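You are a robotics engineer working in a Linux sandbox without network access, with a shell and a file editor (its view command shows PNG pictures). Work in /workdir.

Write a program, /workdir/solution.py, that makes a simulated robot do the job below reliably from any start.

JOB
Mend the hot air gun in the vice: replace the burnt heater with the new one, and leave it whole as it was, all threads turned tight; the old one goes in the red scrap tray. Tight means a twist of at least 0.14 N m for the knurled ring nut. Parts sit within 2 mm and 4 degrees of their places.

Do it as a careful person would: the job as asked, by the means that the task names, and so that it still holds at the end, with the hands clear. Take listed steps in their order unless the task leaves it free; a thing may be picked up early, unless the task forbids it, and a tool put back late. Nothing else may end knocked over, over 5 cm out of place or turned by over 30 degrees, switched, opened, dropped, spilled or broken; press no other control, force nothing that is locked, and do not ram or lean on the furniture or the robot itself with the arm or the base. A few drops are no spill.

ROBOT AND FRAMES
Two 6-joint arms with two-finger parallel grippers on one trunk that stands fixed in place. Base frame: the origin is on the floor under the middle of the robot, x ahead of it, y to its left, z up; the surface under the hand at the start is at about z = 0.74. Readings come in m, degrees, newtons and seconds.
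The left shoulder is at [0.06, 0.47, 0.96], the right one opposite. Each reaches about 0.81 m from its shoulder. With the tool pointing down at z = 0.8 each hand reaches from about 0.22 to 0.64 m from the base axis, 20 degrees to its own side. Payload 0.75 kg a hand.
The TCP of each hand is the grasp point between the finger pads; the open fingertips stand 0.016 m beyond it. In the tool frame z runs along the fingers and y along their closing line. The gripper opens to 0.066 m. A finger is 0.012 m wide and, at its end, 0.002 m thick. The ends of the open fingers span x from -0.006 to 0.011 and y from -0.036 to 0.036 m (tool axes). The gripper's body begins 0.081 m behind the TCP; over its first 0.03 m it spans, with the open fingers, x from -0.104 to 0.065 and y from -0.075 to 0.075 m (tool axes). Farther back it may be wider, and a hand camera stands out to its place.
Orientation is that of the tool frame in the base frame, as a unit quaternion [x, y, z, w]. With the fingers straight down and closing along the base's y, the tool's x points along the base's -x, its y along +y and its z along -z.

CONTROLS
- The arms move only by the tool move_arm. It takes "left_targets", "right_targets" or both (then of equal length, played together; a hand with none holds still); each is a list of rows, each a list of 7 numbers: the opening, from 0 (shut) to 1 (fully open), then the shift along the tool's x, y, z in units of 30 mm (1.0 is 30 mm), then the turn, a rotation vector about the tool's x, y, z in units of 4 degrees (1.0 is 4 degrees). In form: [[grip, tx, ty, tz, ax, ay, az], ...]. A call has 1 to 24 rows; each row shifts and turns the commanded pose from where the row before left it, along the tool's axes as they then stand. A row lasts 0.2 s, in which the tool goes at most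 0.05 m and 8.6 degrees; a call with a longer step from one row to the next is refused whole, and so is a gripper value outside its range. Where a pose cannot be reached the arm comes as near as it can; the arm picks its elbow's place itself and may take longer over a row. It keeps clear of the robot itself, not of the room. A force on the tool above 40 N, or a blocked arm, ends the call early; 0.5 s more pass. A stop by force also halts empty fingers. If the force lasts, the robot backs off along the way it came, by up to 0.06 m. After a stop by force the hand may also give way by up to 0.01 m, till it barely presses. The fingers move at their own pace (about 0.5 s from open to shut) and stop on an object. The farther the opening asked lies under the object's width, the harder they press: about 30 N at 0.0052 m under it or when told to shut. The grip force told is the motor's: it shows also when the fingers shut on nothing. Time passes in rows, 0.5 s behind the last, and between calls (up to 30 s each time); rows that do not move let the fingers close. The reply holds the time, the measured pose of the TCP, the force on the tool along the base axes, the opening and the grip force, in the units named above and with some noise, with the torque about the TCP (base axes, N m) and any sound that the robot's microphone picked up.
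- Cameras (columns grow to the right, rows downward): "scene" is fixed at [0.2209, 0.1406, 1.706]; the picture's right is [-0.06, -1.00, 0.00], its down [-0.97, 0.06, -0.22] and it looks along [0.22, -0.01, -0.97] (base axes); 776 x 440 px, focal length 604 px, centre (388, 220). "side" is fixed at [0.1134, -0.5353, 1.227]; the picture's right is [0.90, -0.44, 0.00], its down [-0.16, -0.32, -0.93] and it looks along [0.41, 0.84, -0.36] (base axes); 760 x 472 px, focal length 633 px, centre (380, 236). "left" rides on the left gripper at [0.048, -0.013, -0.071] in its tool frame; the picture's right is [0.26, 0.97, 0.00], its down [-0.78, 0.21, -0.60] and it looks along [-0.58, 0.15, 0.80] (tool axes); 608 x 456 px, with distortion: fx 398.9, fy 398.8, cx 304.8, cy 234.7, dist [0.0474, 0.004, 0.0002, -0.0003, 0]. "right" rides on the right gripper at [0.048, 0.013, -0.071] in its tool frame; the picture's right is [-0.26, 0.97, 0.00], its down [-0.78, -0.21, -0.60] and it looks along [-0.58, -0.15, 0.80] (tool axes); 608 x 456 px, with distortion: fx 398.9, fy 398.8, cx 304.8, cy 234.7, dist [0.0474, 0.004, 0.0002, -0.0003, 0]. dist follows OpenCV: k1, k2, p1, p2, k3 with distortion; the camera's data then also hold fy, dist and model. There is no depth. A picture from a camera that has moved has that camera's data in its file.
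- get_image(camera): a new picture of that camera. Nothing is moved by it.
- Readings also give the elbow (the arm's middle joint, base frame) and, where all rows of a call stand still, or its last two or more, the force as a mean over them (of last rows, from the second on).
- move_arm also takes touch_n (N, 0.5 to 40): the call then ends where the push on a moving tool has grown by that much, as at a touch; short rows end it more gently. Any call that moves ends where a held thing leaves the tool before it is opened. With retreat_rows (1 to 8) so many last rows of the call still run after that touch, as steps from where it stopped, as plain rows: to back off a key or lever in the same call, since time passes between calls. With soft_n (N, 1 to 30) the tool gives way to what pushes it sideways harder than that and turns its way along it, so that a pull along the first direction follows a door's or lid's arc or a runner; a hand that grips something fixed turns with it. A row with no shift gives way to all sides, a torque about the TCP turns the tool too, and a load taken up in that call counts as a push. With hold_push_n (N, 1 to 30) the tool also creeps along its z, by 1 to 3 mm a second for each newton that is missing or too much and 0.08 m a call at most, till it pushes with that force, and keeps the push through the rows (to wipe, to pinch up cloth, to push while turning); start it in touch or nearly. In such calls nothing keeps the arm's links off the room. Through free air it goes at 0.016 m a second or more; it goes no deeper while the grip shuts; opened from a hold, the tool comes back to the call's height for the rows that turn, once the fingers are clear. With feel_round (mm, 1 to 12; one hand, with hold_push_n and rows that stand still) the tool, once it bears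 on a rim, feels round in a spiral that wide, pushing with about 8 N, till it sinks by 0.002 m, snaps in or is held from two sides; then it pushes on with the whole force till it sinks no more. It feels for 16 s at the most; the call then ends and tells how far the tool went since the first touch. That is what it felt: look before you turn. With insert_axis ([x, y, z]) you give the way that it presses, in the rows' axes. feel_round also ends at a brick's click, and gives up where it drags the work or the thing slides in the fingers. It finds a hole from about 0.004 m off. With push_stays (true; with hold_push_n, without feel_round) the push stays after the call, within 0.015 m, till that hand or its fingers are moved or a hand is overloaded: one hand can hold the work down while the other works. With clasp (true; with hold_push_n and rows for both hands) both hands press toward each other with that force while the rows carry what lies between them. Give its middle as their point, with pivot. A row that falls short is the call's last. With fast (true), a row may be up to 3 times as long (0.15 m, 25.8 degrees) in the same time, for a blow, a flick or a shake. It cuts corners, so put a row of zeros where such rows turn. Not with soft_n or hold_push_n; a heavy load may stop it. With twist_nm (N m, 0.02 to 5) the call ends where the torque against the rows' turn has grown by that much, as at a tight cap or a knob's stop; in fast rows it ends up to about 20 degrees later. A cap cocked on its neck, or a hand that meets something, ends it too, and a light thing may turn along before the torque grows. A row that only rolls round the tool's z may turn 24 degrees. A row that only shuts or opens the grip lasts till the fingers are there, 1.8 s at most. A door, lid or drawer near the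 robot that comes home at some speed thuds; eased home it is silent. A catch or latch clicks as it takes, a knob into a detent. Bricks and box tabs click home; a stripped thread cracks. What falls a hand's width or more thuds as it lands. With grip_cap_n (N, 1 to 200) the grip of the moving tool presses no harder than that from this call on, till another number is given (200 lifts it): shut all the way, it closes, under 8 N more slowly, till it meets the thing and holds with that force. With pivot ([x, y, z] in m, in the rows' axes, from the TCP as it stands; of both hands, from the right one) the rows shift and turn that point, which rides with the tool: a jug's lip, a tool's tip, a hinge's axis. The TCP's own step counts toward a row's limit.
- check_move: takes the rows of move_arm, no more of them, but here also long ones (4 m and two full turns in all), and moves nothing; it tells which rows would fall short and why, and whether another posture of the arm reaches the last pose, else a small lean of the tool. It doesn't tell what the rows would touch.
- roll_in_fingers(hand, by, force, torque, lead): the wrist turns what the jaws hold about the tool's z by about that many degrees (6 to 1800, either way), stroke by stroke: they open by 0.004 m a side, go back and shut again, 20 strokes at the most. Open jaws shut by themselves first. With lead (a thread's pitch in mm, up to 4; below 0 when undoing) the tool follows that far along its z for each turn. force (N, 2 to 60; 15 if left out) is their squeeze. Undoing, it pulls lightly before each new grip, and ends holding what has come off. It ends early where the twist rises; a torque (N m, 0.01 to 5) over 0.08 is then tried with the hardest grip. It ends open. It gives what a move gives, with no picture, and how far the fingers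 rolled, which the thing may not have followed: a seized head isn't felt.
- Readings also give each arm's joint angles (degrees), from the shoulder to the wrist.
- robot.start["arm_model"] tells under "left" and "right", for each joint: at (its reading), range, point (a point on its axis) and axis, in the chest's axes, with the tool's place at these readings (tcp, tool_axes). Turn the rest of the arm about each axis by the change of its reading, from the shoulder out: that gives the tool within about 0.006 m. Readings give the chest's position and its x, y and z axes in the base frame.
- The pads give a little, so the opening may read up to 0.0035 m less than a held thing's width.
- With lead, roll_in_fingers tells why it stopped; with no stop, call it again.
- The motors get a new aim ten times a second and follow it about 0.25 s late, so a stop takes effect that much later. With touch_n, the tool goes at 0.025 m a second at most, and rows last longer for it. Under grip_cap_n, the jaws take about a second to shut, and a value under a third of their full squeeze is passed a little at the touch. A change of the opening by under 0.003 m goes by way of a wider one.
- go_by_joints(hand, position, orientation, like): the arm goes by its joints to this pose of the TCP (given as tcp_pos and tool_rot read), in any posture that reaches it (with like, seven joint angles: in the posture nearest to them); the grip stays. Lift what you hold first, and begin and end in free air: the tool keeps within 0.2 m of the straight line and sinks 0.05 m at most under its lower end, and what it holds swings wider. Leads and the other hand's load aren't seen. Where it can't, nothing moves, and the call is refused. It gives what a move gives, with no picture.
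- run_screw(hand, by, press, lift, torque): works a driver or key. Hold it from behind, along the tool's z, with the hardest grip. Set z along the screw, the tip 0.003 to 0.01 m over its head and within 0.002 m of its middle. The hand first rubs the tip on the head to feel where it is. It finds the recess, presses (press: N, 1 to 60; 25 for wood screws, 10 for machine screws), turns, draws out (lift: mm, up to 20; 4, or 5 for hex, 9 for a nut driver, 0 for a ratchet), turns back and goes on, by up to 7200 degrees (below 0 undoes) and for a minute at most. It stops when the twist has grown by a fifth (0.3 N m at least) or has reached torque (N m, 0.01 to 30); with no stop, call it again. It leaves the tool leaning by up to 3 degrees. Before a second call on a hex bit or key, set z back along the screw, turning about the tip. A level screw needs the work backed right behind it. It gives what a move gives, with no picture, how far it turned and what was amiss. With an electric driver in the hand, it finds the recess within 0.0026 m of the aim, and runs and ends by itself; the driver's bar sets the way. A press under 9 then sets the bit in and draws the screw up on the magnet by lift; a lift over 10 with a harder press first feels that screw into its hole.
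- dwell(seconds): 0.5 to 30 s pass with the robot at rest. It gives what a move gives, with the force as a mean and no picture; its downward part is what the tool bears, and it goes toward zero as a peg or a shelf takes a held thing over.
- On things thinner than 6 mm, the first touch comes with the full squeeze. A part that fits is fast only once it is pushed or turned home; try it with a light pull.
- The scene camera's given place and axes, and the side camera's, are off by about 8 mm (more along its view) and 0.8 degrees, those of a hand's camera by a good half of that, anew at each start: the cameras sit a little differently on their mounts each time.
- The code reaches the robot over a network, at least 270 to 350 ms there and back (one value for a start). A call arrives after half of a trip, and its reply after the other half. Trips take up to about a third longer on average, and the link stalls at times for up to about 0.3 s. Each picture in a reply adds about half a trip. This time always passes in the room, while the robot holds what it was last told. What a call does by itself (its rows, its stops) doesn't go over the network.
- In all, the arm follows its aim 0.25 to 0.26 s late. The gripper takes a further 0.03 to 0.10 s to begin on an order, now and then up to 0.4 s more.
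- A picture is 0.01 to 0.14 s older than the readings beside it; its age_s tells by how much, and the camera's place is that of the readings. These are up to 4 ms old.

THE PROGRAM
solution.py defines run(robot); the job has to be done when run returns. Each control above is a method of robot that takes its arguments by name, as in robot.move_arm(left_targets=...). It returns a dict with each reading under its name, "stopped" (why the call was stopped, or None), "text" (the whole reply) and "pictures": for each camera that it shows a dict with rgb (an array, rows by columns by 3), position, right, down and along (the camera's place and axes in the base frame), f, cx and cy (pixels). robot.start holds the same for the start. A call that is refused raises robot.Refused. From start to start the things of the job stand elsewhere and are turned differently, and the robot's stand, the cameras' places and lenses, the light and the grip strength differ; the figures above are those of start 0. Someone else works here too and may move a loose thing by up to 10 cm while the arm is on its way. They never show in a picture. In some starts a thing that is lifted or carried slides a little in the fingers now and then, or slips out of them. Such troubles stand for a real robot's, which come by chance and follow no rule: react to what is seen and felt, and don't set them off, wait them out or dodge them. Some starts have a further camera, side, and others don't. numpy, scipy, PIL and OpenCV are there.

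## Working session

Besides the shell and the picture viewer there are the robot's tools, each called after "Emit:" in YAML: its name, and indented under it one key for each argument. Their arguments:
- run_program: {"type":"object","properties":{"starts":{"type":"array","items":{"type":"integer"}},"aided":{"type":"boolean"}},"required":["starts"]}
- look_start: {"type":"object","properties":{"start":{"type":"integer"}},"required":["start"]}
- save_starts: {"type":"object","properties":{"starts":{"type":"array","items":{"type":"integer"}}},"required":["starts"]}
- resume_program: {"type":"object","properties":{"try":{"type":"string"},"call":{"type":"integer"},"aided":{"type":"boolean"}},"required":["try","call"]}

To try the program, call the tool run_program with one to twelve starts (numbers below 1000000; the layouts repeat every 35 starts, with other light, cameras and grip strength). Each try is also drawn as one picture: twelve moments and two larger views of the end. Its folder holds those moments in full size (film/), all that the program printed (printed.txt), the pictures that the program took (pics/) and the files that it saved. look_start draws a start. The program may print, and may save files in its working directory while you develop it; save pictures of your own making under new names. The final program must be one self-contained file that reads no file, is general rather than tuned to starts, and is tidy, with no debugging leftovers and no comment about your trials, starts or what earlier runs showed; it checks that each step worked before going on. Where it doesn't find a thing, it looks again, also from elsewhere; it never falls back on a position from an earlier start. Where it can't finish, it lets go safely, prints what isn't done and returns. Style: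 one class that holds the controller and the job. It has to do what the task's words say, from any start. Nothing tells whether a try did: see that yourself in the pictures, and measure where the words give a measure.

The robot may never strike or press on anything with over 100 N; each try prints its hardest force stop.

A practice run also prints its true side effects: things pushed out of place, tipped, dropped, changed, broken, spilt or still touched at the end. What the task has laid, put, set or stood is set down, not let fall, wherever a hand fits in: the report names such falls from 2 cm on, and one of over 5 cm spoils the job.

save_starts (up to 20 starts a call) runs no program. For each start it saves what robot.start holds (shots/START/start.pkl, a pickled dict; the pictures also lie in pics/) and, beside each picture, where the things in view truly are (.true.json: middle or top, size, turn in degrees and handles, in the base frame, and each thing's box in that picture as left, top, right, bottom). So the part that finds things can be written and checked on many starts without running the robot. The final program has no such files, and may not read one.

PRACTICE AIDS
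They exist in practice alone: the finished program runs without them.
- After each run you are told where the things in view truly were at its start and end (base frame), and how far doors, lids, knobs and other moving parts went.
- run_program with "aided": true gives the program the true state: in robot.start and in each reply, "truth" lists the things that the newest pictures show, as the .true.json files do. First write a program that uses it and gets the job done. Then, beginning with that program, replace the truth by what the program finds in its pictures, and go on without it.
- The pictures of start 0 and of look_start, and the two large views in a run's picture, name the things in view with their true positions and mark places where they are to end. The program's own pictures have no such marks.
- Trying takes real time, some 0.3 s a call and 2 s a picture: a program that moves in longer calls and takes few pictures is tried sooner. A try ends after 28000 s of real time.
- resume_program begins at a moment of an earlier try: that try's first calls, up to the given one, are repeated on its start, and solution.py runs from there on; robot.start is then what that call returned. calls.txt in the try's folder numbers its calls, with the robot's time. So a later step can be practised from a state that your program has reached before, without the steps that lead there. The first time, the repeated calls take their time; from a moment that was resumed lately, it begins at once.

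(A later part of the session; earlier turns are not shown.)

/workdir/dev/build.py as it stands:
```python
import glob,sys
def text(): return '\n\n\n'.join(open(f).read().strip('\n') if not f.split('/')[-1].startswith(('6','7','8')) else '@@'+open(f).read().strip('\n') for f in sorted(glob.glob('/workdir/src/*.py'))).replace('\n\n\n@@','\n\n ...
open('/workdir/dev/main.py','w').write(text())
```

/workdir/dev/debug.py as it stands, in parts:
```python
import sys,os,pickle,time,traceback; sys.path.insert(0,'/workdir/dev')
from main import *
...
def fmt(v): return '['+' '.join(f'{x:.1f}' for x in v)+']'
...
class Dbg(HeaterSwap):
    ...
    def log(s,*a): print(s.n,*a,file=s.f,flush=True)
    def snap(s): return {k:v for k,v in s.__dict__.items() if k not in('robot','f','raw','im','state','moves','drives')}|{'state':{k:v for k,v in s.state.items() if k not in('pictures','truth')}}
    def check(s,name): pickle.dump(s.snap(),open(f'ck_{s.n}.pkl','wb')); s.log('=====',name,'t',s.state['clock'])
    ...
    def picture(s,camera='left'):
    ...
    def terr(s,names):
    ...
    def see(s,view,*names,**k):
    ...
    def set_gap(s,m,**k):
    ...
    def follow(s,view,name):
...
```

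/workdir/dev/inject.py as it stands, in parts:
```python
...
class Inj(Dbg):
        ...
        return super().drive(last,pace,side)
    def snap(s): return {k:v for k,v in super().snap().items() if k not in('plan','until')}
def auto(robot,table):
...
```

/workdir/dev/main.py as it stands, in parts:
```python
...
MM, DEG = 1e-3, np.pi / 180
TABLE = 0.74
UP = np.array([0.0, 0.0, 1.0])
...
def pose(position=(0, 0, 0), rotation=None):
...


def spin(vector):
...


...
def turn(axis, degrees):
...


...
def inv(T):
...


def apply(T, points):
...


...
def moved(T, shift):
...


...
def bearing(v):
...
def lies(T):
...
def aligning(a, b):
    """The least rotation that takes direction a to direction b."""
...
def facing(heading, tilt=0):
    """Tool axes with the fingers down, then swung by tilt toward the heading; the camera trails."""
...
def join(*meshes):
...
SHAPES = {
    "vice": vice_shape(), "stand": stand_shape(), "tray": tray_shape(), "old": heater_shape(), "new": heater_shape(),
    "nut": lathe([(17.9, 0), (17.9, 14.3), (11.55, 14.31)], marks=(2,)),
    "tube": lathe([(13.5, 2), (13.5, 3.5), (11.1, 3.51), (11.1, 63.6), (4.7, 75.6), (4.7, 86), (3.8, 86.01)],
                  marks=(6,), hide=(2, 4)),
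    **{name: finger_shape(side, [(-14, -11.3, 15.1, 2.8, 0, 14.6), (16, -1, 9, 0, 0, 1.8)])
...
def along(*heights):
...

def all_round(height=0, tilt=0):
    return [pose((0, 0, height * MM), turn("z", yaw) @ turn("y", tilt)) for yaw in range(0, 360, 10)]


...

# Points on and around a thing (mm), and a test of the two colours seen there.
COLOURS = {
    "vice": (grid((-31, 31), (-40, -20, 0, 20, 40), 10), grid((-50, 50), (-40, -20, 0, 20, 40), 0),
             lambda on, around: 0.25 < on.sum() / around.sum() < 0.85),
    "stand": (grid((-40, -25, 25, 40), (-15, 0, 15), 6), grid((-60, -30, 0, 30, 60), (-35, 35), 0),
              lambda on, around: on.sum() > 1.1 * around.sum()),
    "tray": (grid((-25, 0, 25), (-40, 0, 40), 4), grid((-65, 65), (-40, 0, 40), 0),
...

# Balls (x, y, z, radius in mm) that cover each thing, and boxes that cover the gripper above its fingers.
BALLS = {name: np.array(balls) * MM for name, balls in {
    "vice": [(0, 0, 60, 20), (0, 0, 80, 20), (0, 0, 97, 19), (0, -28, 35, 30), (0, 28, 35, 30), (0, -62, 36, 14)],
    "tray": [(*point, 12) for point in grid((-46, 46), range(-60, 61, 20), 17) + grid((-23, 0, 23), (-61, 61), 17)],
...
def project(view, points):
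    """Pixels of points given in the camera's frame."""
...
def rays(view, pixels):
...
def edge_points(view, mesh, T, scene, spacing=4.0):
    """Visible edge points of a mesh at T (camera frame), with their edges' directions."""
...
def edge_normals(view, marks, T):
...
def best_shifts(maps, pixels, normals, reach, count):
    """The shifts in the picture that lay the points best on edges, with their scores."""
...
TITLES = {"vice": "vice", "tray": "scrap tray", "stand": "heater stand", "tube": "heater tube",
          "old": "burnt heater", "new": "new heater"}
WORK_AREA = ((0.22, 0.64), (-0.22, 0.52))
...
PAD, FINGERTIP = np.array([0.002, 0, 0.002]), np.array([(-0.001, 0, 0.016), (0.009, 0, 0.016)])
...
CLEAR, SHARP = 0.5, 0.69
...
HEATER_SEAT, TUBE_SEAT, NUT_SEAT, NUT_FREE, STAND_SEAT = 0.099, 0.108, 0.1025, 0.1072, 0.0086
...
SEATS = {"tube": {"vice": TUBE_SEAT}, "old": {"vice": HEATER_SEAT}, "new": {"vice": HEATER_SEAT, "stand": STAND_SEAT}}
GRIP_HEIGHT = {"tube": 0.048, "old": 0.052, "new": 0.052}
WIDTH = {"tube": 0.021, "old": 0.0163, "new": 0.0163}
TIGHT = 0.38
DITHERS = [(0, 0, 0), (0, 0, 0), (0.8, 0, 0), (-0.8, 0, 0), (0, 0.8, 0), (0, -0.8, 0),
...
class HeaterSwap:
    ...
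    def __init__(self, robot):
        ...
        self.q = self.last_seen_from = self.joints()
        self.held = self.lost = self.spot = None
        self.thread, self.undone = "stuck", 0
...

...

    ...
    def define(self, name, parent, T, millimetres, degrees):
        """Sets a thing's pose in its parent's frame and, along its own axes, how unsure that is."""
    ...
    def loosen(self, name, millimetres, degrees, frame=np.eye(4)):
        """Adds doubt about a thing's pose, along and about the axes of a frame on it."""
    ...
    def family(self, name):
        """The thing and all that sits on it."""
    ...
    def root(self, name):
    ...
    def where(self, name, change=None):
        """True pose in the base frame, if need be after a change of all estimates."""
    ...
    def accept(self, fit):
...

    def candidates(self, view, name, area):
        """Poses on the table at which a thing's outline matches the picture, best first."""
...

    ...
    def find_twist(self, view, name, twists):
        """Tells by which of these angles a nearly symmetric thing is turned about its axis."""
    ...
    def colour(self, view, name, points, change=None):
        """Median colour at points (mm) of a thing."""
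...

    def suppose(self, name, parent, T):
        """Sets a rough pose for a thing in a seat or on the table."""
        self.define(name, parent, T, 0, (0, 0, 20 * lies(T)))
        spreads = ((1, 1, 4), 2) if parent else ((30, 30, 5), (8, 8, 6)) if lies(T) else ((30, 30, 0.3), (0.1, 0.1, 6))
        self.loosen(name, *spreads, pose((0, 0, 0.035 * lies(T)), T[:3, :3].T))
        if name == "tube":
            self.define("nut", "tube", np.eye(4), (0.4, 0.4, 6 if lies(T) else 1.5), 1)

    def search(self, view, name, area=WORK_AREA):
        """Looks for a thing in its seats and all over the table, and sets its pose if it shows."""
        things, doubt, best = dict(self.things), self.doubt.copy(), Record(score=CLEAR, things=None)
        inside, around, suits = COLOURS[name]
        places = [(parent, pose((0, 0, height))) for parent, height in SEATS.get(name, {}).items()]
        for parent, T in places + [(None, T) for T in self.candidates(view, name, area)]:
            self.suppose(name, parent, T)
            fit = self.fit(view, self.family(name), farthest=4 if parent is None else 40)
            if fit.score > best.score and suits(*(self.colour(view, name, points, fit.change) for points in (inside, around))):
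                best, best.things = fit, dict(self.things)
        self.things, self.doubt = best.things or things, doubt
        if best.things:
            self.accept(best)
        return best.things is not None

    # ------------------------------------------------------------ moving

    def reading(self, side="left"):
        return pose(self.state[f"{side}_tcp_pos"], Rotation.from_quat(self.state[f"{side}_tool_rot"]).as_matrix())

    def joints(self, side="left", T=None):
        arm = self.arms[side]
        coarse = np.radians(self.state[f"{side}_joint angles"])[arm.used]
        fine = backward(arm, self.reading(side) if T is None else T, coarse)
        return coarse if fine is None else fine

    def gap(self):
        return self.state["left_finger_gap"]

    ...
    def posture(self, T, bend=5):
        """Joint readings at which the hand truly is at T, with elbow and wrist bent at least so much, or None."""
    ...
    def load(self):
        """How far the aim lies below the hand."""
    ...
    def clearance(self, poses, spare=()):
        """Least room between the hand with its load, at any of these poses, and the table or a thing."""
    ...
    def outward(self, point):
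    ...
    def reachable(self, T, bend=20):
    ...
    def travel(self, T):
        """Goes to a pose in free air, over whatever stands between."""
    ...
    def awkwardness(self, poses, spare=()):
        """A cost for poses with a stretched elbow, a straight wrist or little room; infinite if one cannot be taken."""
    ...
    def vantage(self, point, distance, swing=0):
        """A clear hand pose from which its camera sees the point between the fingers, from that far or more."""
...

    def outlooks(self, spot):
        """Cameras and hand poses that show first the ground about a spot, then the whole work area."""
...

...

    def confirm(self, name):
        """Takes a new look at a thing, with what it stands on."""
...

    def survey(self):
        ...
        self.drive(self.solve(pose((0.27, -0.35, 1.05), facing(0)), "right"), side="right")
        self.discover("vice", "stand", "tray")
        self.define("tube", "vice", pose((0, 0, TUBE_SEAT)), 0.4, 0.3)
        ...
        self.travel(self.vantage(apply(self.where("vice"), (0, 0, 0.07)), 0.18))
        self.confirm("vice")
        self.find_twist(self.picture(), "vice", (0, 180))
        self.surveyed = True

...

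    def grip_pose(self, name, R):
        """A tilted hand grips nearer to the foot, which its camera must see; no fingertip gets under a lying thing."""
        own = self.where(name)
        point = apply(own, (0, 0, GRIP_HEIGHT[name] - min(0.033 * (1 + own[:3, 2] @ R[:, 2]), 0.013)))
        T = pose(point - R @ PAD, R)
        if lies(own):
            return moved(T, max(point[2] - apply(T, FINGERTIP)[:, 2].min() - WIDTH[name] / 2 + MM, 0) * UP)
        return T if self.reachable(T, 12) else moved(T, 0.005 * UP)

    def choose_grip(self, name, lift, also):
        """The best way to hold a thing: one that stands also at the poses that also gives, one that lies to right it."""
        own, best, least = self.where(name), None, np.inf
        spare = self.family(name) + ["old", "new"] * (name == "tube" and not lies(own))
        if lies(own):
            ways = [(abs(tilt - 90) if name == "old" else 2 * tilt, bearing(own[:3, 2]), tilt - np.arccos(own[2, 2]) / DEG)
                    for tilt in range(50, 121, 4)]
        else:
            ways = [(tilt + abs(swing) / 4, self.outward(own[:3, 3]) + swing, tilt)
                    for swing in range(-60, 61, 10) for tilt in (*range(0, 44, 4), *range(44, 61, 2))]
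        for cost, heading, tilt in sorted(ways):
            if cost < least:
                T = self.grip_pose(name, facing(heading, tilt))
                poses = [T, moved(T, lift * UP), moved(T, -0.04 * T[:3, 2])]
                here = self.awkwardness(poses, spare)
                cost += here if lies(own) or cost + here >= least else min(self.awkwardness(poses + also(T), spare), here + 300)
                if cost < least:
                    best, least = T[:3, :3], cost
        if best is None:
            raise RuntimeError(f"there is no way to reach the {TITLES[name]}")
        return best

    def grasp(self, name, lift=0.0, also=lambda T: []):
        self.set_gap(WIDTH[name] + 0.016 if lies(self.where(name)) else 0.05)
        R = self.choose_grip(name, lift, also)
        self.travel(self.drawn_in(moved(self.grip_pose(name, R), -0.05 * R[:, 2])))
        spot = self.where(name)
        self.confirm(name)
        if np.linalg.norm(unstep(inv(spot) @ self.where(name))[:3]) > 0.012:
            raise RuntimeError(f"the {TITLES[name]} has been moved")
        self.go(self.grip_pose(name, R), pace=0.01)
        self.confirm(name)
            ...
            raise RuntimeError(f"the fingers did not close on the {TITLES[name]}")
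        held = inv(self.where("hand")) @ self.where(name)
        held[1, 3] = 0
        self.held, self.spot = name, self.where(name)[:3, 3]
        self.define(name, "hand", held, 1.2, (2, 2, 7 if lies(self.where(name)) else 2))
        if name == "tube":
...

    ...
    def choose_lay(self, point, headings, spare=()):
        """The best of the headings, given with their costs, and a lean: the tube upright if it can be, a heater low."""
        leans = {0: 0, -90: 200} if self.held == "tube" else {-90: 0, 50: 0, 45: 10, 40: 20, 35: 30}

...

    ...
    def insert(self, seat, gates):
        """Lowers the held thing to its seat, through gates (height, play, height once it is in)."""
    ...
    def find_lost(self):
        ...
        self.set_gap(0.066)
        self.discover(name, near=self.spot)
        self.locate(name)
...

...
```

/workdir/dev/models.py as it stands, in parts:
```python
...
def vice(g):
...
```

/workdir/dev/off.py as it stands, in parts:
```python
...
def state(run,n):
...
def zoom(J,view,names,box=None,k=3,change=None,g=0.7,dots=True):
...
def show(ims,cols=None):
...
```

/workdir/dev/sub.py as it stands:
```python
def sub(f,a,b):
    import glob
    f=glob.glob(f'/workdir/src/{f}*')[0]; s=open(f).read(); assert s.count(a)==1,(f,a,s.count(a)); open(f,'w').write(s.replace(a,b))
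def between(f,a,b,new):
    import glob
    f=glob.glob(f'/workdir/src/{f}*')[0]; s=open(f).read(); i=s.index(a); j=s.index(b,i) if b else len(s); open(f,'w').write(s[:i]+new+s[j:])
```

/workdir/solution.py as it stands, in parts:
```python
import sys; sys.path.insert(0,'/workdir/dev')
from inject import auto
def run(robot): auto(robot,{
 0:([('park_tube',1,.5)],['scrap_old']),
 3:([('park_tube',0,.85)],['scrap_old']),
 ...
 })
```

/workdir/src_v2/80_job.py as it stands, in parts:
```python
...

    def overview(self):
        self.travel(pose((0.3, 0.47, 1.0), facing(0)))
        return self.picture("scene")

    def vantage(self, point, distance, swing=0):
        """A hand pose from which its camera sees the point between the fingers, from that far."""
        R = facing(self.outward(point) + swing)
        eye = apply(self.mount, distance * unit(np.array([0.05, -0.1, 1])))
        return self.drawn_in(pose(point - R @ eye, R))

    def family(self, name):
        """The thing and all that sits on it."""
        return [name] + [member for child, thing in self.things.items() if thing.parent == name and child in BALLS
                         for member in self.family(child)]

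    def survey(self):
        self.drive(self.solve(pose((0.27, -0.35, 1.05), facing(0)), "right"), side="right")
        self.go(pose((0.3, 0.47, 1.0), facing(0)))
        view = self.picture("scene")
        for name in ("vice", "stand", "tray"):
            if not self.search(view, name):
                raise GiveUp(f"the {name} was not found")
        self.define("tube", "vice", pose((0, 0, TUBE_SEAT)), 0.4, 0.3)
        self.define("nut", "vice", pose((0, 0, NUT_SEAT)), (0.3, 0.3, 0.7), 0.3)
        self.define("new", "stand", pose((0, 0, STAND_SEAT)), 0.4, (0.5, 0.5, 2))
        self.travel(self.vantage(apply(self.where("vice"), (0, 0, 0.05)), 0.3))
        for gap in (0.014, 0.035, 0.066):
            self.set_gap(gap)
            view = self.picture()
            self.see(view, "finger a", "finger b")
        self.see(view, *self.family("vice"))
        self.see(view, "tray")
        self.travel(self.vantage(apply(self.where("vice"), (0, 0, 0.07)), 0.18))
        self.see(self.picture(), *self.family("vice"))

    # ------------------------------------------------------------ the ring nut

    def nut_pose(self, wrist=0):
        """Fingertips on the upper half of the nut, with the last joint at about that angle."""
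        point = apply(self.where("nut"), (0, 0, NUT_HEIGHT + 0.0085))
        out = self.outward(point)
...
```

View /workdir/pics/z.png

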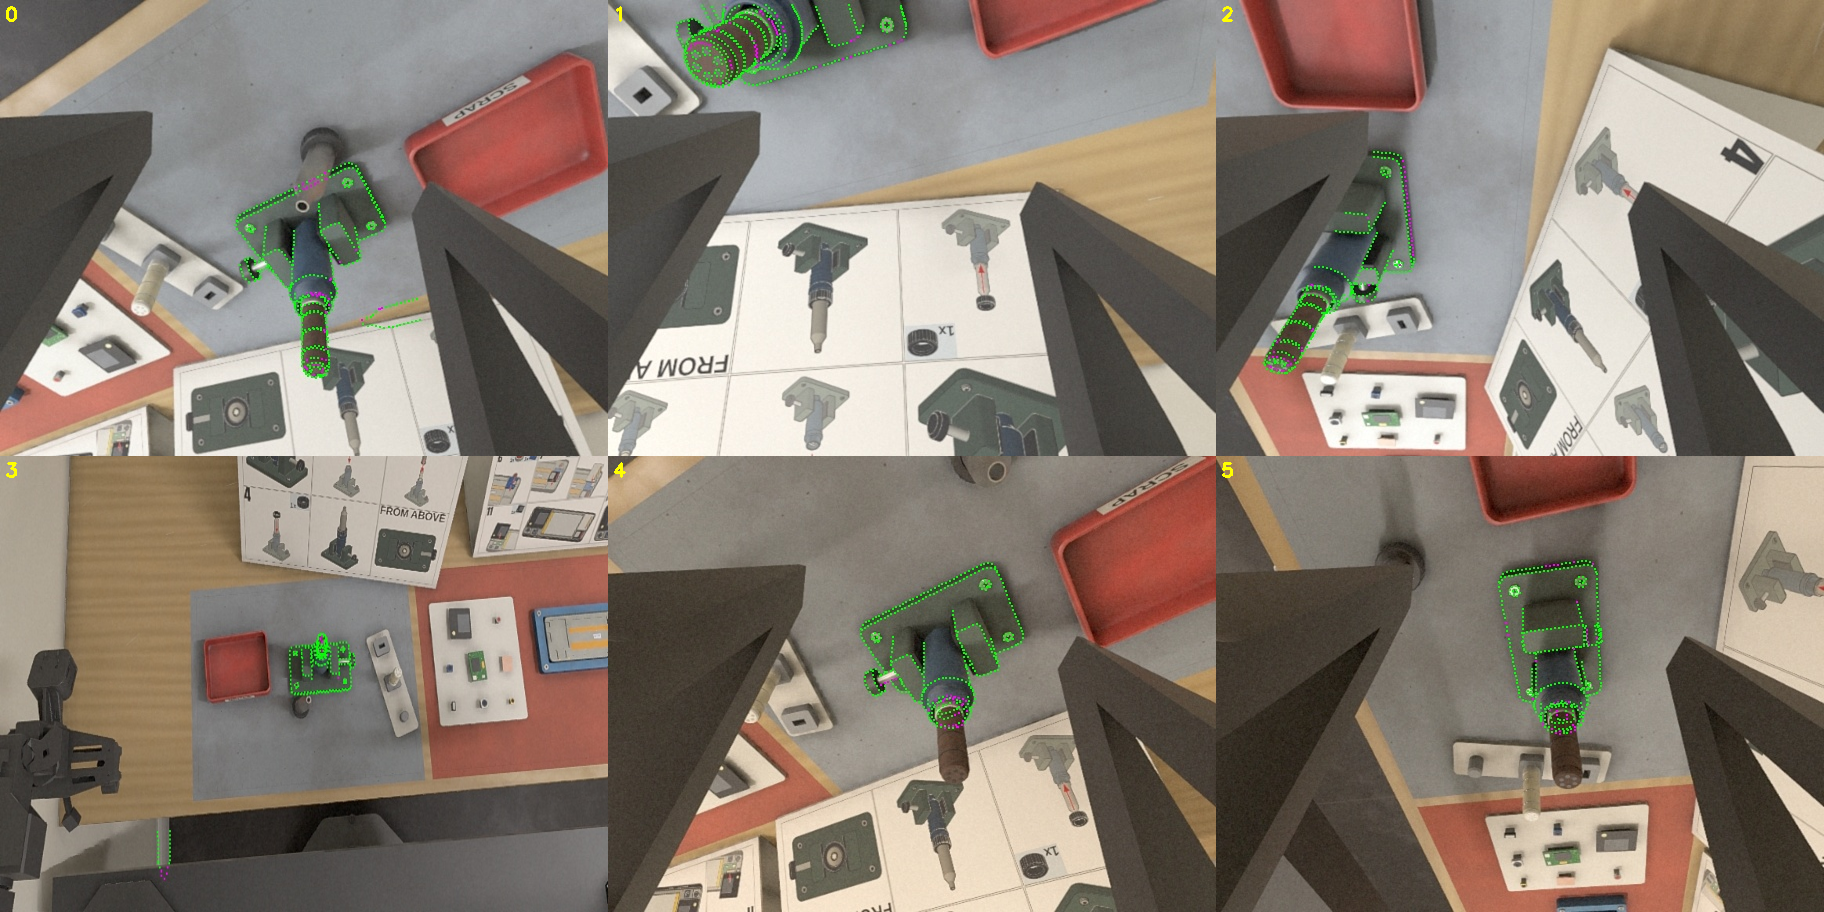

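```bash
cd /workdir; python3 - <<'E'
import json,glob,numpy as np
for s in range(35):
    T={}
    for f in glob.glob(f'shots/{s}/pics/*.true.json'):
        d=json.load(open(f)); d=d if isinstance(d,list) else d.get('things',d)
        for t in d: T[t['name']]=t
    g=T['steel heater tube']; gc=g.get('centre') or g.get('middle')
    o=[]
    for n,t in T.items():
        if 'leaflet' in n:
            c=t.get('centre') or t.get('middle'); o.append((n[:8],np.round(np.subtract(c,[*gc[:2],.74])*1000).tolist(),t.get('size'),t.get('yaw',t.get('turn'))))
    if o and s<22: print(s,o)
E
for s in 8 11; do echo "--- $s"; sed -n '/INJECT/,$p' runs/027_start$s/log.txt | grep -vE "  go|nudge" | sed 's/  */ /g' | cut -c1-150 | head -10; done
```

```text
2 [('hot air ', [232.0, -104.0, 133.0], [0.42, 0.193, 0.265], -97.0)]
4 [('hot air ', [228.0, -109.0, 133.0], [0.42, 0.193, 0.265], -94.0)]
7 [('hot air ', [236.0, -90.0, 133.0], [0.42, 0.193, 0.265], -89.0)]
10 [('hot air ', [220.0, 31.0, 133.0], [0.42, 0.193, 0.265], -94.0)]
12 [('hot air ', [248.0, -84.0, 133.0], [0.42, 0.193, 0.265], -84.0)]
18 [('hot air ', [222.0, 3.0, 133.0], [0.42, 0.193, 0.265], -94.0)]
19 [('hot air ', [254.0, 59.0, 133.0], [0.42, 0.193, 0.265], -79.0)]
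20 [('hot air ', [211.0, 18.0, 133.0], [0.42, 0.193, 0.265], -90.0)]
--- 8
78 INJECT drop row 11 of 22
79 TROUBLE scrap_old the burnt heater has slipped
81 ===== find_lost t 181.3
84 fol OK 0.76 n413 s0 vice:0.77 D[-1.1 -0.2 0.2 2.4 0.7 4.1] 
84 search old True [457.8 173.6 750.8] old[-2.5 -0.3 1.5]y63 t90.5/91
86 fol OK 0.70/0.70 n146 s0 old:0.72 D[-1.1 -0.2 0.2 2.4 0.7 4.2] old[-2.3 -0.3 1.3]y84 t90.5/91 
86 ===== scrap_old t 198.6
88 fol OK 0.68/0.69 n147 s0 old:0.70 D[-1.1 -0.2 0.2 2.4 0.7 4.2] old[-2.1 -0.2 1.0]y86 t90.6/91 
89 TROUBLE scrap_old there is no way to reach the burnt heater
91 ===== scrap_old t 208.1
--- 11
96 INJECT drop row 7 of 14
97 !! None ['heard: thud']
97 TROUBLE fit_new the new heater has slipped
99 ===== find_lost t 246.5
102 fol OK 0.74 n515 s0 vice:0.75 D[-0.9 -0.0 -0.2 2.4 0.3 -1.7] 
102 search new True [480.8 16.4 749.1] new[3.0 -2.5 -4.4]y-66 t87.5/90
104 fol OK 0.68/0.69 n176 s1 new:0.70 D[-0.9 -0.0 -0.2 2.2 0.1 -1.7] new[2.7 -2.1 -3.4]y80 t88.5/90 
104 see OK 0.74 n174 s1 new:0.75 D[-1.0 0.0 -0.2 2.2 0.0 -1.7][1.3 -1.1 -2.3] new[2.5 -1.9 -3.3]y-89 t88.6/90 
104 ===== fit_new t 261.9
106 fol OK 0.70/0.71 n188 s0 new:0.72 D[-1.0 0.1 -0.2 2.3 -0.0 -1.7] new[2.5 -1.9 -3.3]y-89 t88.6/90 
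```

```bash
cd /workdir; python3 - <<'E'
import sys; sys.path.insert(0,'dev')
from off import *
def scenes(run):
    o=[]
    for f in glob.glob(f'runs/{run}/v/*.pkl'):
        n=int(f.split('/')[-1][:-4])
        if cv2.imread(f[:-3]+'jpg').shape[1]!=608: o.append(n)
    return sorted(o)
ims=[]
for run in ('027_start0','027_start7'):
    ns=scenes(run); print(ns)
    _,a=state(run,ns[0]); J,b=state(run,ns[1])
    d=np.linalg.norm(a.tones-b.tones,axis=2); print(np.percentile(d,[50,90,99]), a.tones[...,0].mean())
    ims+=[(255*(J.raw['rgb']/255.)**.7).astype(np.uint8),np.dstack([np.clip(d*12,0,255).astype(np.uint8)]*3)]
show(ims,2)
E
```

```text
[3, 77, 92, 112, 137, 176, 191, 207]
[ 1.5  2.8 38.6] 69.913925
[3, 124]
[ 0.9  1.9 23.9] 67.91971
```

View /workdir/pics/z.png

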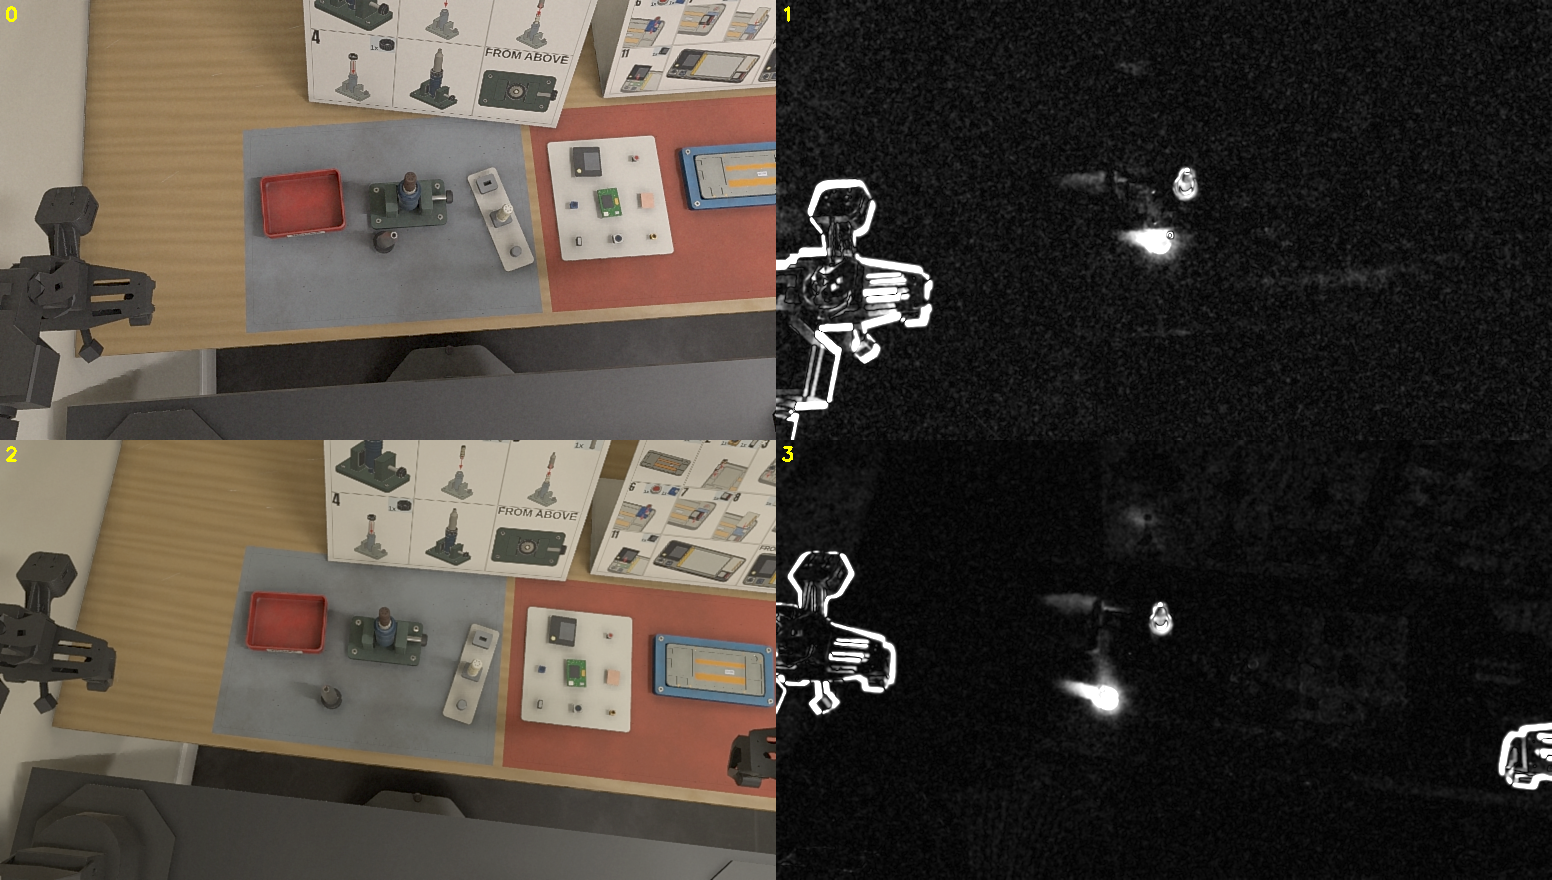

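```bash
cd /workdir; cp solution.py dev/solution_inject.py; python3 dev/build.py; cp dev/main.py solution.py; wc solution.py
```

```text
 1441  8716 71847 solution.py
```

Emit:
run_program:
  starts: [52,61,69]

```text
start 52: the program ran to its end; ended at 544 s after 233 calls; force stops 0; side effects: none; picture: runs/028_start52/film.png
truly, at the start (base frame, m): steel heater tube middle [0.455, 0.105, 0.891], turned -90.0 degrees; new heater middle [0.56, -0.063, 0.782], turned -77.0 degrees; knurled ring nut middle [0.455, 0.105, 0.85], turned -90.0 degrees; scrap top [0.465, 0.275, 0.744], turned -87.0 degrees; earpiece middle [0.373, -0.163, 0.754], turned -95.0 degrees; wide camera middle [0.433, -0.163, 0.755], turned -98.0 degrees; main camera middle [0.373, -0.225, 0.755], turned -84.0 degrees; main board middle [0.433, -0.221, 0.754], turned -87.0 degrees; front camera middle [0.373, -0.283, 0.754], turned -86.0 degrees; small parts board middle [0.445, -0.225, 0.746], turned -90.0 degrees; main board cover middle [0.505, -0.195, 0.752], turned -93.0 degrees; red scrap tray middle [0.465, 0.275, 0.754], turned -87.0 degrees; copper shield can middle [0.433, -0.283, 0.752], turned -94.0 degrees; heater stand middle [0.56, -0.063, 0.753], turned -77.0 degrees; vibration motor middle [0.505, -0.275, 0.754], turned -90.0 degrees
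truly, at the end (base frame, m): steel heater tube middle [0.454, 0.105, 0.891], turned -88.0 degrees; new heater middle [0.455, 0.105, 0.871], turned -88.0 degrees; knurled ring nut middle [0.455, 0.105, 0.85], turned 100.0 degrees; burnt heater middle [0.46, 0.278, 0.753], turned -176.0 degrees; scrap top [0.466, 0.275, 0.744], turned -87.0 degrees; front camera middle [0.373, -0.283, 0.754], turned -86.0 degrees; main camera middle [0.373, -0.225, 0.755], turned -84.0 degrees; copper shield can middle [0.433, -0.283, 0.752], turned -94.0 degrees; red scrap tray middle [0.466, 0.275, 0.754], turned -87.0 degrees; main board middle [0.433, -0.221, 0.754], turned -87.0 degrees; earpiece middle [0.373, -0.163, 0.754], turned -95.0 degrees; empty phone frame middle [0.465, -0.45, 0.754], turned -90.0 degrees; small parts board middle [0.445, -0.225, 0.746], turned -90.0 degrees; vibration motor middle [0.505, -0.275, 0.754], turned -90.0 degrees; wide camera middle [0.433, -0.163, 0.755], turned -98.0 degrees; main board cover middle [0.505, -0.195, 0.752], turned -93.0 degrees
Done.

start 61: the program ran to its end; ended at 540 s after 236 calls; force stops 0; side effects: none; picture: runs/028_start61/film.png
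truly, at the start (base frame, m): steel heater tube middle [0.505, 0.155, 0.891], turned -90.0 degrees; new heater middle [0.439, 0.015, 0.782], turned -123.0 degrees; knurled ring nut middle [0.505, 0.155, 0.85], turned -90.0 degrees; scrap top [0.515, 0.325, 0.744], turned -87.0 degrees; earpiece middle [0.423, -0.113, 0.754], turned -95.0 degrees; heater stand middle [0.439, 0.015, 0.753], turned -123.0 degrees; main camera middle [0.423, -0.175, 0.755], turned -84.0 degrees; wide camera middle [0.483, -0.113, 0.755], turned -98.0 degrees; main board middle [0.483, -0.171, 0.754], turned -87.0 degrees; front camera middle [0.423, -0.233, 0.754], turned -86.0 degrees; small parts board middle [0.495, -0.175, 0.746], turned -90.0 degrees; copper shield can middle [0.483, -0.233, 0.752], turned -94.0 degrees; main board cover middle [0.555, -0.145, 0.752], turned -93.0 degrees; red scrap tray middle [0.515, 0.325, 0.754], turned -87.0 degrees; vibration motor middle [0.555, -0.225, 0.754], turned -90.0 degrees
truly, at the end (base frame, m): steel heater tube middle [0.505, 0.155, 0.891], turned -78.0 degrees; new heater middle [0.505, 0.155, 0.871], turned -90.0 degrees; knurled ring nut middle [0.505, 0.155, 0.85], turned 108.0 degrees; burnt heater middle [0.505, 0.328, 0.753], turned -176.0 degrees; scrap top [0.515, 0.325, 0.744], turned -87.0 degrees; red scrap tray middle [0.515, 0.325, 0.754], turned -87.0 degrees; main camera middle [0.423, -0.175, 0.755], turned -84.0 degrees; copper shield can middle [0.483, -0.233, 0.752], turned -94.0 degrees; empty phone frame middle [0.515, -0.4, 0.754], turned -90.0 degrees; main board middle [0.483, -0.171, 0.754], turned -87.0 degrees; earpiece middle [0.423, -0.113, 0.754], turned -95.0 degrees; small parts board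 middle [0.495, -0.175, 0.746], turned -90.0 degrees; wide camera middle [0.483, -0.113, 0.755], turned -98.0 degrees
Done.

start 69: the program ran to its end; ended at 535 s after 225 calls; force stops 0; side effects: none; picture: runs/028_start69/film.png
truly, at the start (base frame, m): steel heater tube middle [0.455, 0.105, 0.891], turned -90.0 degrees; new heater middle [0.372, -0.031, 0.782], turned -86.0 degrees; knurled ring nut middle [0.455, 0.105, 0.85], turned -90.0 degrees; scrap top [0.465, 0.275, 0.744], turned -87.0 degrees; heater stand middle [0.372, -0.031, 0.753], turned -86.0 degrees; earpiece middle [0.373, -0.163, 0.754], turned -95.0 degrees; wide camera middle [0.433, -0.163, 0.755], turned -98.0 degrees; main camera middle [0.373, -0.225, 0.755], turned -84.0 degrees; main board middle [0.433, -0.221, 0.754], turned -87.0 degrees; small parts board middle [0.445, -0.225, 0.746], turned -90.0 degrees; main board cover middle [0.505, -0.195, 0.752], turned -93.0 degrees; front camera middle [0.373, -0.283, 0.754], turned -86.0 degrees; copper shield can middle [0.433, -0.283, 0.752], turned -94.0 degrees; red scrap tray middle [0.465, 0.275, 0.754], turned -87.0 degrees
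truly, at the end (base frame, m): steel heater tube middle [0.454, 0.105, 0.891], turned -87.0 degrees; new heater middle [0.455, 0.105, 0.871], turned -89.0 degrees; knurled ring nut middle [0.455, 0.105, 0.85], turned 96.0 degrees; burnt heater middle [0.46, 0.279, 0.753], turned -176.0 degrees; scrap top [0.465, 0.275, 0.744], turned -87.0 degrees; front camera middle [0.373, -0.283, 0.754], turned -86.0 degrees; red scrap tray middle [0.465, 0.275, 0.754], turned -87.0 degrees; main camera middle [0.373, -0.225, 0.755], turned -84.0 degrees; copper shield can middle [0.433, -0.283, 0.752], turned -94.0 degrees; main board middle [0.433, -0.221, 0.754], turned -87.0 degrees; earpiece middle [0.373, -0.163, 0.754], turned -95.0 degrees; empty phone frame middle [0.465, -0.45, 0.754], turned -90.0 degrees; small parts board middle [0.445, -0.225, 0.746], turned -90.0 degrees; wide camera middle [0.433, -0.163, 0.755], turned -98.0 degrees; vibration motor middle [0.505, -0.275, 0.754], turned -90.0 degrees; main board cover middle [0.505, -0.195, 0.752], turned -93.0 degrees
Done.
```

```bash
cd /workdir; cp solution.py dev/fallback_028.py; python3 - <<'E'
import sys; sys.path.insert(0,'dev')
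from sub import *
between('30',"def all_round","# Points on and around",'''def all_round(tilt=0, height=0, middle=0):
    return [pose((0, 0, height * MM), turn("z", yaw) @ turn("y", tilt)) @ pose((0, 0, -middle * MM))
            for yaw in range(0, 360, 10)]


# The ways in which each thing can rest on the table; the tube may lean in its nut.
STANCES = {**dict.fromkeys(("vice", "stand", "tray"), all_round()),
           **dict.fromkeys(("old", "new"), all_round(90, 11, 33)),
           "tube": [np.eye(4)] + all_round(11)[::3] + all_round(96, 15, 40)}

''')
sub('30',"""# Balls (x, y, z, radius in mm) that cover each thing, and boxes that cover the gripper above its fingers.
""","""# Balls (x, y, z, radius in mm) that cover each thing, and boxes that cover the gripper above its fingers.
# The great ball stands for the leaflet that leans back behind the vice.
""")
sub('30',"""(0, 28, 35, 30), (0, -62, 36, 14)],""","""(0, 28, 35, 30), (0, -62, 36, 14),
             (2058, 0, -560, 2000)],""")
between('60',"    def candidates",None,'''    def at_height(self, view, pixel, height):
        """The point that a pixel shows, if it lies so high over the table."""
        eye = self.where(view.camera)
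        ray = eye[:3, :3] @ rays(view, pixel)
        return eye[:3, 3] + ray * (TABLE + height - eye[2, 3]) / ray[2]

    def candidates(self, view, name, area):
        """Poses on the table at which a thing's outline matches the picture, best first."""
        eye = self.where(view.camera)
        shape = join(SHAPES["tube"], SHAPES["nut"]) if name == "tube" else SHAPES[name]
        tile = 0.12 * (eye[2, 3] - TABLE)
        xs, ys = (np.linspace(low + tile / 2, high - tile / 2, int((high - low) / tile) + 1) for low, high in area)
        found = []
        for x, y, stance in product(xs, ys, STANCES[name]):
            T = inv(eye) @ moved(stance, (x, y, TABLE))
            origin = project(view, T[:3, 3])
            if not ((origin > 0) & (origin < view.size)).all():
                continue
            marks = edge_points(view, shape, T, [(shape, T)], 5.0)
            if len(marks.at) < 15:
                continue
            reach = 0.7 * tile * view.f[0] / T[2, 3]
            for shift, score in best_shifts(view.maps, *edge_normals(view, marks, T), reach, 2):
                found.append((score, pose(self.at_height(view, origin + shift, stance[2, 3]), stance[:3, :3])))
        chosen = []
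        for _, T in sorted(found, key=lambda entry: -entry[0]):
            ends = [apply(T, along(0, 0.06)) - apply(other, along(0, 0.06)) for other in chosen]
            if len(chosen) < 10 and all(np.linalg.norm(apart, axis=1).max() > 0.015 for apart in ends):
                chosen.append(T)
        return chosen
''')
between('61',"    def suppose",None,'''    def suppose(self, name, parent, T):
        """Sets a rough pose for a thing in a seat or on the table."""
        leans = 4 if name == "tube" else 0.1
        spreads = ((1, 1, 4), 2) if parent else ((30, 30, 5), (8, 8, 6)) if lies(T) else ((30, 30, 0.3), (leans, leans, 6))
        self.define(name, parent, T, 0, (0, 0, 20 * lies(T)))
        self.loosen(name, *spreads, pose((0, 0, 0.035 * lies(T)), T[:3, :3].T))
        if name == "tube":
            self.define("nut", "tube", np.eye(4), (0.7, 0.7, 6 if lies(T) else 1.5), 1 if parent else 6)

    def search(self, view, name, area):
        """Looks for a thing in its seats and all over an area of the table, and sets its pose if it shows."""
        things, doubt, best = dict(self.things), self.doubt.copy(), Record(score=0.6 if name in SEATS else CLEAR, things=None)
        inside, around, suits = COLOURS[name]
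        places = [(parent, pose((0, 0, height))) for parent, height in SEATS.get(name, {}).items()]
        for parent, T in places + [(None, T) for T in self.candidates(view, name, area)]:
            self.suppose(name, parent, T)
            fit = self.fit(view, self.family(name), farthest=4 if parent is None else 40)
            if fit.score > best.score and fit.count > 50:
                if parent or suits(*(self.colour(view, name, points, fit.change) for points in (inside, around))):
                    best, best.things = fit, dict(self.things)
        self.things, self.doubt = best.things or things, doubt
        if best.things:
            self.accept(best)
        return best.things is not None

    def changes(self, view, near):
        """Places in the work area at which the scene differs from its first picture, the nearest first."""
        differs = np.linalg.norm(view.tones - self.first_scene, axis=2) > 11
        patches = cv2.morphologyEx(differs.astype(np.uint8), cv2.MORPH_OPEN, np.ones((5, 5)))
        spots = [self.at_height(view, pixel, 0.015) for pixel in cv2.connectedComponentsWithStats(patches)[3][1:]]
        inside = [spot for spot in spots if all(low < at < high for at, (low, high) in zip(spot, WORK_AREA))]
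        return sorted(inside, key=lambda spot: np.linalg.norm(spot - near))[:4]
''')
between('80',"    def outlooks","    def confirm",'''    def overview(self):
        self.travel(pose((0.3, 0.47, 1.0), facing(0)))
        return self.picture("scene")

    def look_at(self, point, distance, swing=0):
        self.travel(self.vantage(point, distance, swing))
        return self.picture()

    def outlooks(self, name, near):
        """Pictures to search, each with its area: about a place, where the scene has changed, and all over."""
        def about(spot, reach):
            return [(at - reach, at + reach) for at in spot[:2]]

        if near is not None:
            near = np.array([*near[:2], TABLE + 0.04])
            yield self.look_at(near, 0.3), about(near, 0.06)
        scene = self.overview()
        if name not in SEATS:
            yield scene, WORK_AREA
        for swing, spot in product((0, 70, -70), () if near is None else self.changes(scene, near)):
            yield self.look_at(spot, 0.22, swing), about(spot, 0.025)
        for y in (0.15, -0.03, 0.33):
            yield self.look_at(np.array([0.44, y, TABLE]), 0.42), WORK_AREA

    def discover(self, name, near=None):
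        for view, area in self.outlooks(name, near):
            if self.surveyed:
                self.follow(view, "vice")
            if self.search(view, name, area):
                return
        raise RuntimeError(f"the {TITLES[name]} was not found")

    def locate(self, name):
        """Looks from near by at a thing, a lying one from its foot end, and around for it if it is not there."""
        for _ in range(3):
            T = self.where(self.root(name))
            point = self.where(name)[:3, 3] + 0.03 * T[:3, 2]
            view = self.look_at(point, *((0.15, bearing(T[:3, 2]) - self.outward(point)) if lies(T) else (0.22, 0)))
            if self.follow(view, self.root(name)):
                if name == "new" and lies(T):
                    self.loosen(name, 0, (0, 0, 10))
                    self.find_twist(view, name, range(0, 180, 15))
                return
            self.discover(self.root(name), point)
        raise RuntimeError(f"the {TITLES[name]} was not found")

''')
between('80',"""        self.discover("vice", "stand", "tray")""",None,'''        scene = self.overview()
        self.first_scene = scene.tones
        for name in ("vice", "stand", "tray"):
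            if not self.search(scene, name, WORK_AREA):
                self.discover(name)
        self.define("tube", "vice", pose((0, 0, TUBE_SEAT)), 0.4, 0.3)
        self.define("nut", "vice", pose((0, 0, NUT_SEAT)), (0.3, 0.3, 0.7), 0.3)
        self.define("new", "stand", pose((0, 0, STAND_SEAT)), 0.4, (0.5, 0.5, 2))
        self.travel(self.vantage(apply(self.where("vice"), (0, 0, 0.05)), 0.3))
        for gap in (0.014, 0.035, 0.066):
            self.set_gap(gap)
            self.see(self.picture(), "finger a", "finger b")
        for distance, enough in ((0.3, 0.66), (0.33, 0.64), (0.25, 0.6), (0.38, 0.55)):
            fit = self.fit(self.look_at(apply(self.where("vice"), (0, 0, 0.05)), distance), self.family("vice"))
            if fit.score > enough:
                self.accept(fit)
                break
            if fit.score > 0.4:
                self.accept(Record(change=fit.change, doubt=self.doubt))
        view = self.look_at(apply(self.where("vice"), (0, 0, 0.07)), 0.18)
        self.confirm("vice")
        self.find_twist(view, "vice", (0, 180))
        self.surveyed = True
''')
sub('80','''        self.confirm("vice")
        self.find_twist(view, "vice", (0, 180))
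        self.surveyed = True''','''        self.surveyed = self.see(view, *self.family("vice"))
        self.find_twist(view, "vice", (0, 180))''')
sub('50',"self.held = self.lost = self.spot = None","self.held = self.lost = self.spot = self.first_scene = None")
sub('84',"self.discover(name, near=self.spot)","self.discover(name, self.spot)")
between('82',"    def grip_pose","    def grasp",'''    def grip_pose(self, name, R):
        """A tilted hand grips nearer to the foot, which its camera must see; no fingertip gets under a lying thing."""
        own = self.where(name)
        point = apply(own, (0, 0, GRIP_HEIGHT[name] - min(0.033 * (1 + own[:3, 2] @ R[:, 2]), 0.013)))
        T = pose(point - R @ PAD, R)
        if lies(own):
            lowest = apply(T, FINGERTIP)[:, 2].min() - abs(R[2, 1]) * (WIDTH[name] / 2 + LYING_PLAY)
            return moved(T, R[:, 2] / R[2, 2] * max(point[2] - lowest - WIDTH[name] / 2 + MM, 0))
        return T if self.reachable(T, 12) else moved(T, 0.005 * UP)

    def grips_on(self, name):
        """Hand axes for holding a thing, with their costs. A lying one is best held so that it can be stood up."""
        own = self.where(name)
        if not lies(own):
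            return [(tilt + abs(swing) / 4, facing(self.outward(own[:3, 3]) + swing, tilt))
                    for swing in range(-60, 61, 10) for tilt in (*range(0, 44, 4), *range(44, 61, 2))]
        axis = own[:3, 2]
        upright = aligning(UP, axis) @ facing(bearing(axis))
        return [(abs(roll) + (abs(tilt - 90) if name == "old" else min(2 * tilt + 100 * back, 180 + abs(tilt - 90))),
                 spin(roll * DEG * axis) @ upright @ turn("y", -tilt) @ turn("z", 180 * back))
                for tilt in range(50, 131, 5) for roll in (0, -10, 10, -20, 20) for back in (0, 1)]

    def choose_grip(self, name, lift, also):
        """The best way to hold a thing; if it stands, one that also suits the poses that also gives for it."""
        lying, best, least = lies(self.where(name)), None, np.inf
        spare = self.family(name) + ["old", "new"] * (name == "tube" and not lying)
        for cost, R in sorted(self.grips_on(name), key=lambda way: way[0]):
            if cost >= least:
                break
            T = self.grip_pose(name, R)
            poses = [T, moved(T, lift * UP), moved(T, -0.04 * T[:3, 2])]
            extra = self.awkwardness(poses, spare)
            if cost + extra < least and not lying:
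                extra = min(self.awkwardness(poses + also(T), spare), extra + 300)
            if cost + extra < least:
                best, least = R, cost + extra
        if best is None:
            raise RuntimeError(f"there is no way to reach the {TITLES[name]}")
        return best

''')
sub('82',"self.set_gap(WIDTH[name] + 0.016 if lies","self.set_gap(WIDTH[name] + 2 * LYING_PLAY if lies")
sub('50',"TIGHT = 0.38","LYING_PLAY = 0.006\nTIGHT = 0.38")
sub('82',"""        held = inv(self.where("hand")) @ self.where(name)
        held[1, 3] = 0
""","""        held = inv(self.where("hand")) @ self.where(name)
        held = pose(PAD, aligning(held[:3, 2], held[:3, 2] * [1, 0, 1])) @ pose(-PAD) @ held
        held[1, 3] = 0
""")
sub('82',"{0: 0, -90: 200} if self.held == \"tube\" else {-90: 0, 50: 0,","{0: 0, -90: 200, 90: 200} if self.held == \"tube\" else {-90: 0, 90: 0, 50: 0,")
E
python3 dev/build.py; sed -i 's/if k not in(.robot.,.f.,.raw.,.im.,.state.,.moves.,.drives.)}/if k not in("robot","f","raw","im","state","moves","drives")+(() if full else ("first_scene",))}/; s/def snap(s):/def snap(s,full=False):/; s/pickle.dump(s.snap(),open(f.ck_/pickle.dump(s.snap(True),open(f'"'"'ck_/' dev/debug.py; sed -i 's/def snap(s): return {k:v for k,v in super().snap()/def snap(s,*a): return {k:v for k,v in super().snap(*a)/' dev/inject.py; grep -n "snap(" dev/debug.py dev/inject.py | cut -c1-260
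python3 - <<'E'
import sys,time; sys.path.insert(0,'/workdir/dev')
from off import *
def about(spot,r): return [(a-r,a+r) for a in spot[:2]]
for run,n,name in (('027_start0',65,'tube'),('027_start7',78,'old'),('027_start8',84,'old'),('027_start11',102,'new')):
    J,v=state(run,n); J.follow(v,'vice'); t=time.time(); ok=J.search(v,name,about(J.spot,.06)); print(run,ok,fmt(J.spot*1000),ok and Dbg.terr(J,[name]),f'{time.time()-t:.1f}s')
for run,n in (('027_start0',77),('027_start7',124)):
    J,v=state(run,n); J.first_scene=state(run,3)[1].tones; print([fmt(p*1000) for p in J.changes(v,J.spot)])
for run,n,name in (('027_start8',88,'old'),('027_start11',106,'new')):
    J,v=state(run,n); J.follow(v,name); J.state['left_finger_gap']=.029; own=J.where(name); print(fmt(own[:3,3]*1000),bearing(own[:3,2]))
    try:
        t=time.time(); R=J.choose_grip(name,.03,None); T=J.grip_pose(name,R); print('h',bearing(R[:,1])-90,'z',R[:,2]*100,'axis in tool',R.T@own[:3,2]*100,J.clearance([T],[name]),fmt((inv(own)@T)[:3,3]*1000),time.time()-t)
    except RuntimeError as e: print(e)
E
```

```text
dev/debug.py:29:    def snap(s,full=False): return {k:v for k,v in s.__dict__.items() if k not in("robot","f","raw","im","state","moves","drives")+(() if full else ("first_scene",))}|{'state':{k:v for k,v in s.state.items() if k not in('pictures','truth')}}
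dev/debug.py:30:    def check(s,name): pickle.dump(s.snap(True),open(f'ck_{s.n}.pkl','wb')); s.log('=====',name,'t',s.state['clock'])
dev/debug.py:34:        pickle.dump((s.snap(),s.raw,camera),open(f'v/{s.n}.pkl','wb'))
dev/inject.py:21:    def snap(s,*a): return {k:v for k,v in super().snap(*a).items() if k not in('plan','until')}
027_start0 True [417.7 134.7 922.9] tube[1.2 0.8 -2.1] t13.0/13 2.8s
027_start7 True [454.2 101.6 849.3] old[-1.5 -3.2 0.4]y-0 t0.7/0 2.2s
027_start8 True [457.0 154.7 872.4] old[-2.4 -0.3 1.5]y66 t90.5/91 1.8s
027_start11 True [483.3 16.2 808.4] new[3.2 -2.5 -4.6]y-41 t87.7/90 2.3s
['[395.9 160.6 755.0]', '[467.8 101.8 755.0]', '[488.3 101.9 755.0]', '[340.3 519.1 755.0]']
['[471.9 102.3 755.0]', '[489.3 108.1 755.0]', '[347.1 193.3 755.0]']
[458.2 173.7 750.3] 15.86610825494408
there is no way to reach the burnt heater
[479.8 17.1 750.9] -92.30055071844913
there is no way to reach the new heater
```

```bash
cd /workdir; python3 - <<'E'
import sys,time; sys.path.insert(0,'/workdir/dev')
from off import *
ims=[]
for run,n,name in (('027_start8',88,'old'),('027_start11',106,'new')):
    J,v=state(run,n); J.follow(v,name); J.state['left_finger_gap']=.029; own=J.where(name); ims.append(zoom(J,v,[name],k=1))
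    others=[k for k in BALLS if k in J.things and k!=name]
    rows=[]
    for cost,R in J.grips_on(name):
        T=J.grip_pose(name,R); poses = [T, moved(T, .03 * UP), moved(T, -0.04 * T[:3, 2])]
        ok=''.join(str(int(J.posture(p,10) is not None)) for p in poses)
        rows.append((J.clearance(poses,[name])*1000,ok,round(bearing(R[:,1])-90),fmt(R[:,2]),{k:round(J.clearance(poses,[o for o in BALLS if o!=k])*1000) for k in others if k in('vice','tray','stand')}))
    for r in sorted(rows,key=lambda r:-r[0])[:3]: print(r)
    for r in sorted([r for r in rows if r[1]=='111'],key=lambda r:-r[0])[:3]: print(' ok',r)
show(ims)
E
```

```text
(np.float64(-1.4349195425495953), '010', -164, '[-0.4 0.1 -0.9]', {'vice': -1, 'tray': 0, 'stand': 32})
(np.float64(-1.6310441009936247), '111', -164, '[-0.3 0.1 -0.9]', {'vice': -2, 'tray': 0, 'stand': 35})
(np.float64(-3.2156726225009513), '111', -164, '[-0.3 -0.1 -0.9]', {'vice': 9, 'tray': -3, 'stand': 39})
 ok (np.float64(-1.6310441009936247), '111', -164, '[-0.3 0.1 -0.9]', {'vice': -2, 'tray': 0, 'stand': 35})
 ok (np.float64(-3.2156726225009513), '111', -164, '[-0.3 -0.1 -0.9]', {'vice': 9, 'tray': -3, 'stand': 39})
 ok (np.float64(-3.435611539518919), '111', -164, '[-0.3 -0.1 -1.0]', {'vice': 5, 'tray': -3, 'stand': 41})
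(np.float64(-3.0531701236121473), '000', -92, '[0.3 0.5 -0.8]', {'vice': 6, 'tray': 6, 'stand': -3})
(np.float64(-3.124183786467149), '000', -92, '[0.3 0.5 -0.8]', {'vice': 18, 'tray': 18, 'stand': -3})
(np.float64(-3.2581141103361406), '000', -92, '[0.3 0.4 -0.9]', {'vice': 23, 'tray': 23, 'stand': -3})
 ok (np.float64(-3.9653859226145056), '111', -92, '[0.3 -0.3 -0.9]', {'vice': -4, 'tray': 28, 'stand': -4})
 ok (np.float64(-4.162299105236555), '111', -92, '[0.3 -0.2 -0.9]', {'vice': 4, 'tray': 31, 'stand': -4})
 ok (np.float64(-4.410141578000215), '111', -92, '[0.3 -0.1 -0.9]', {'vice': 12, 'tray': 33, 'stand': -4})
```

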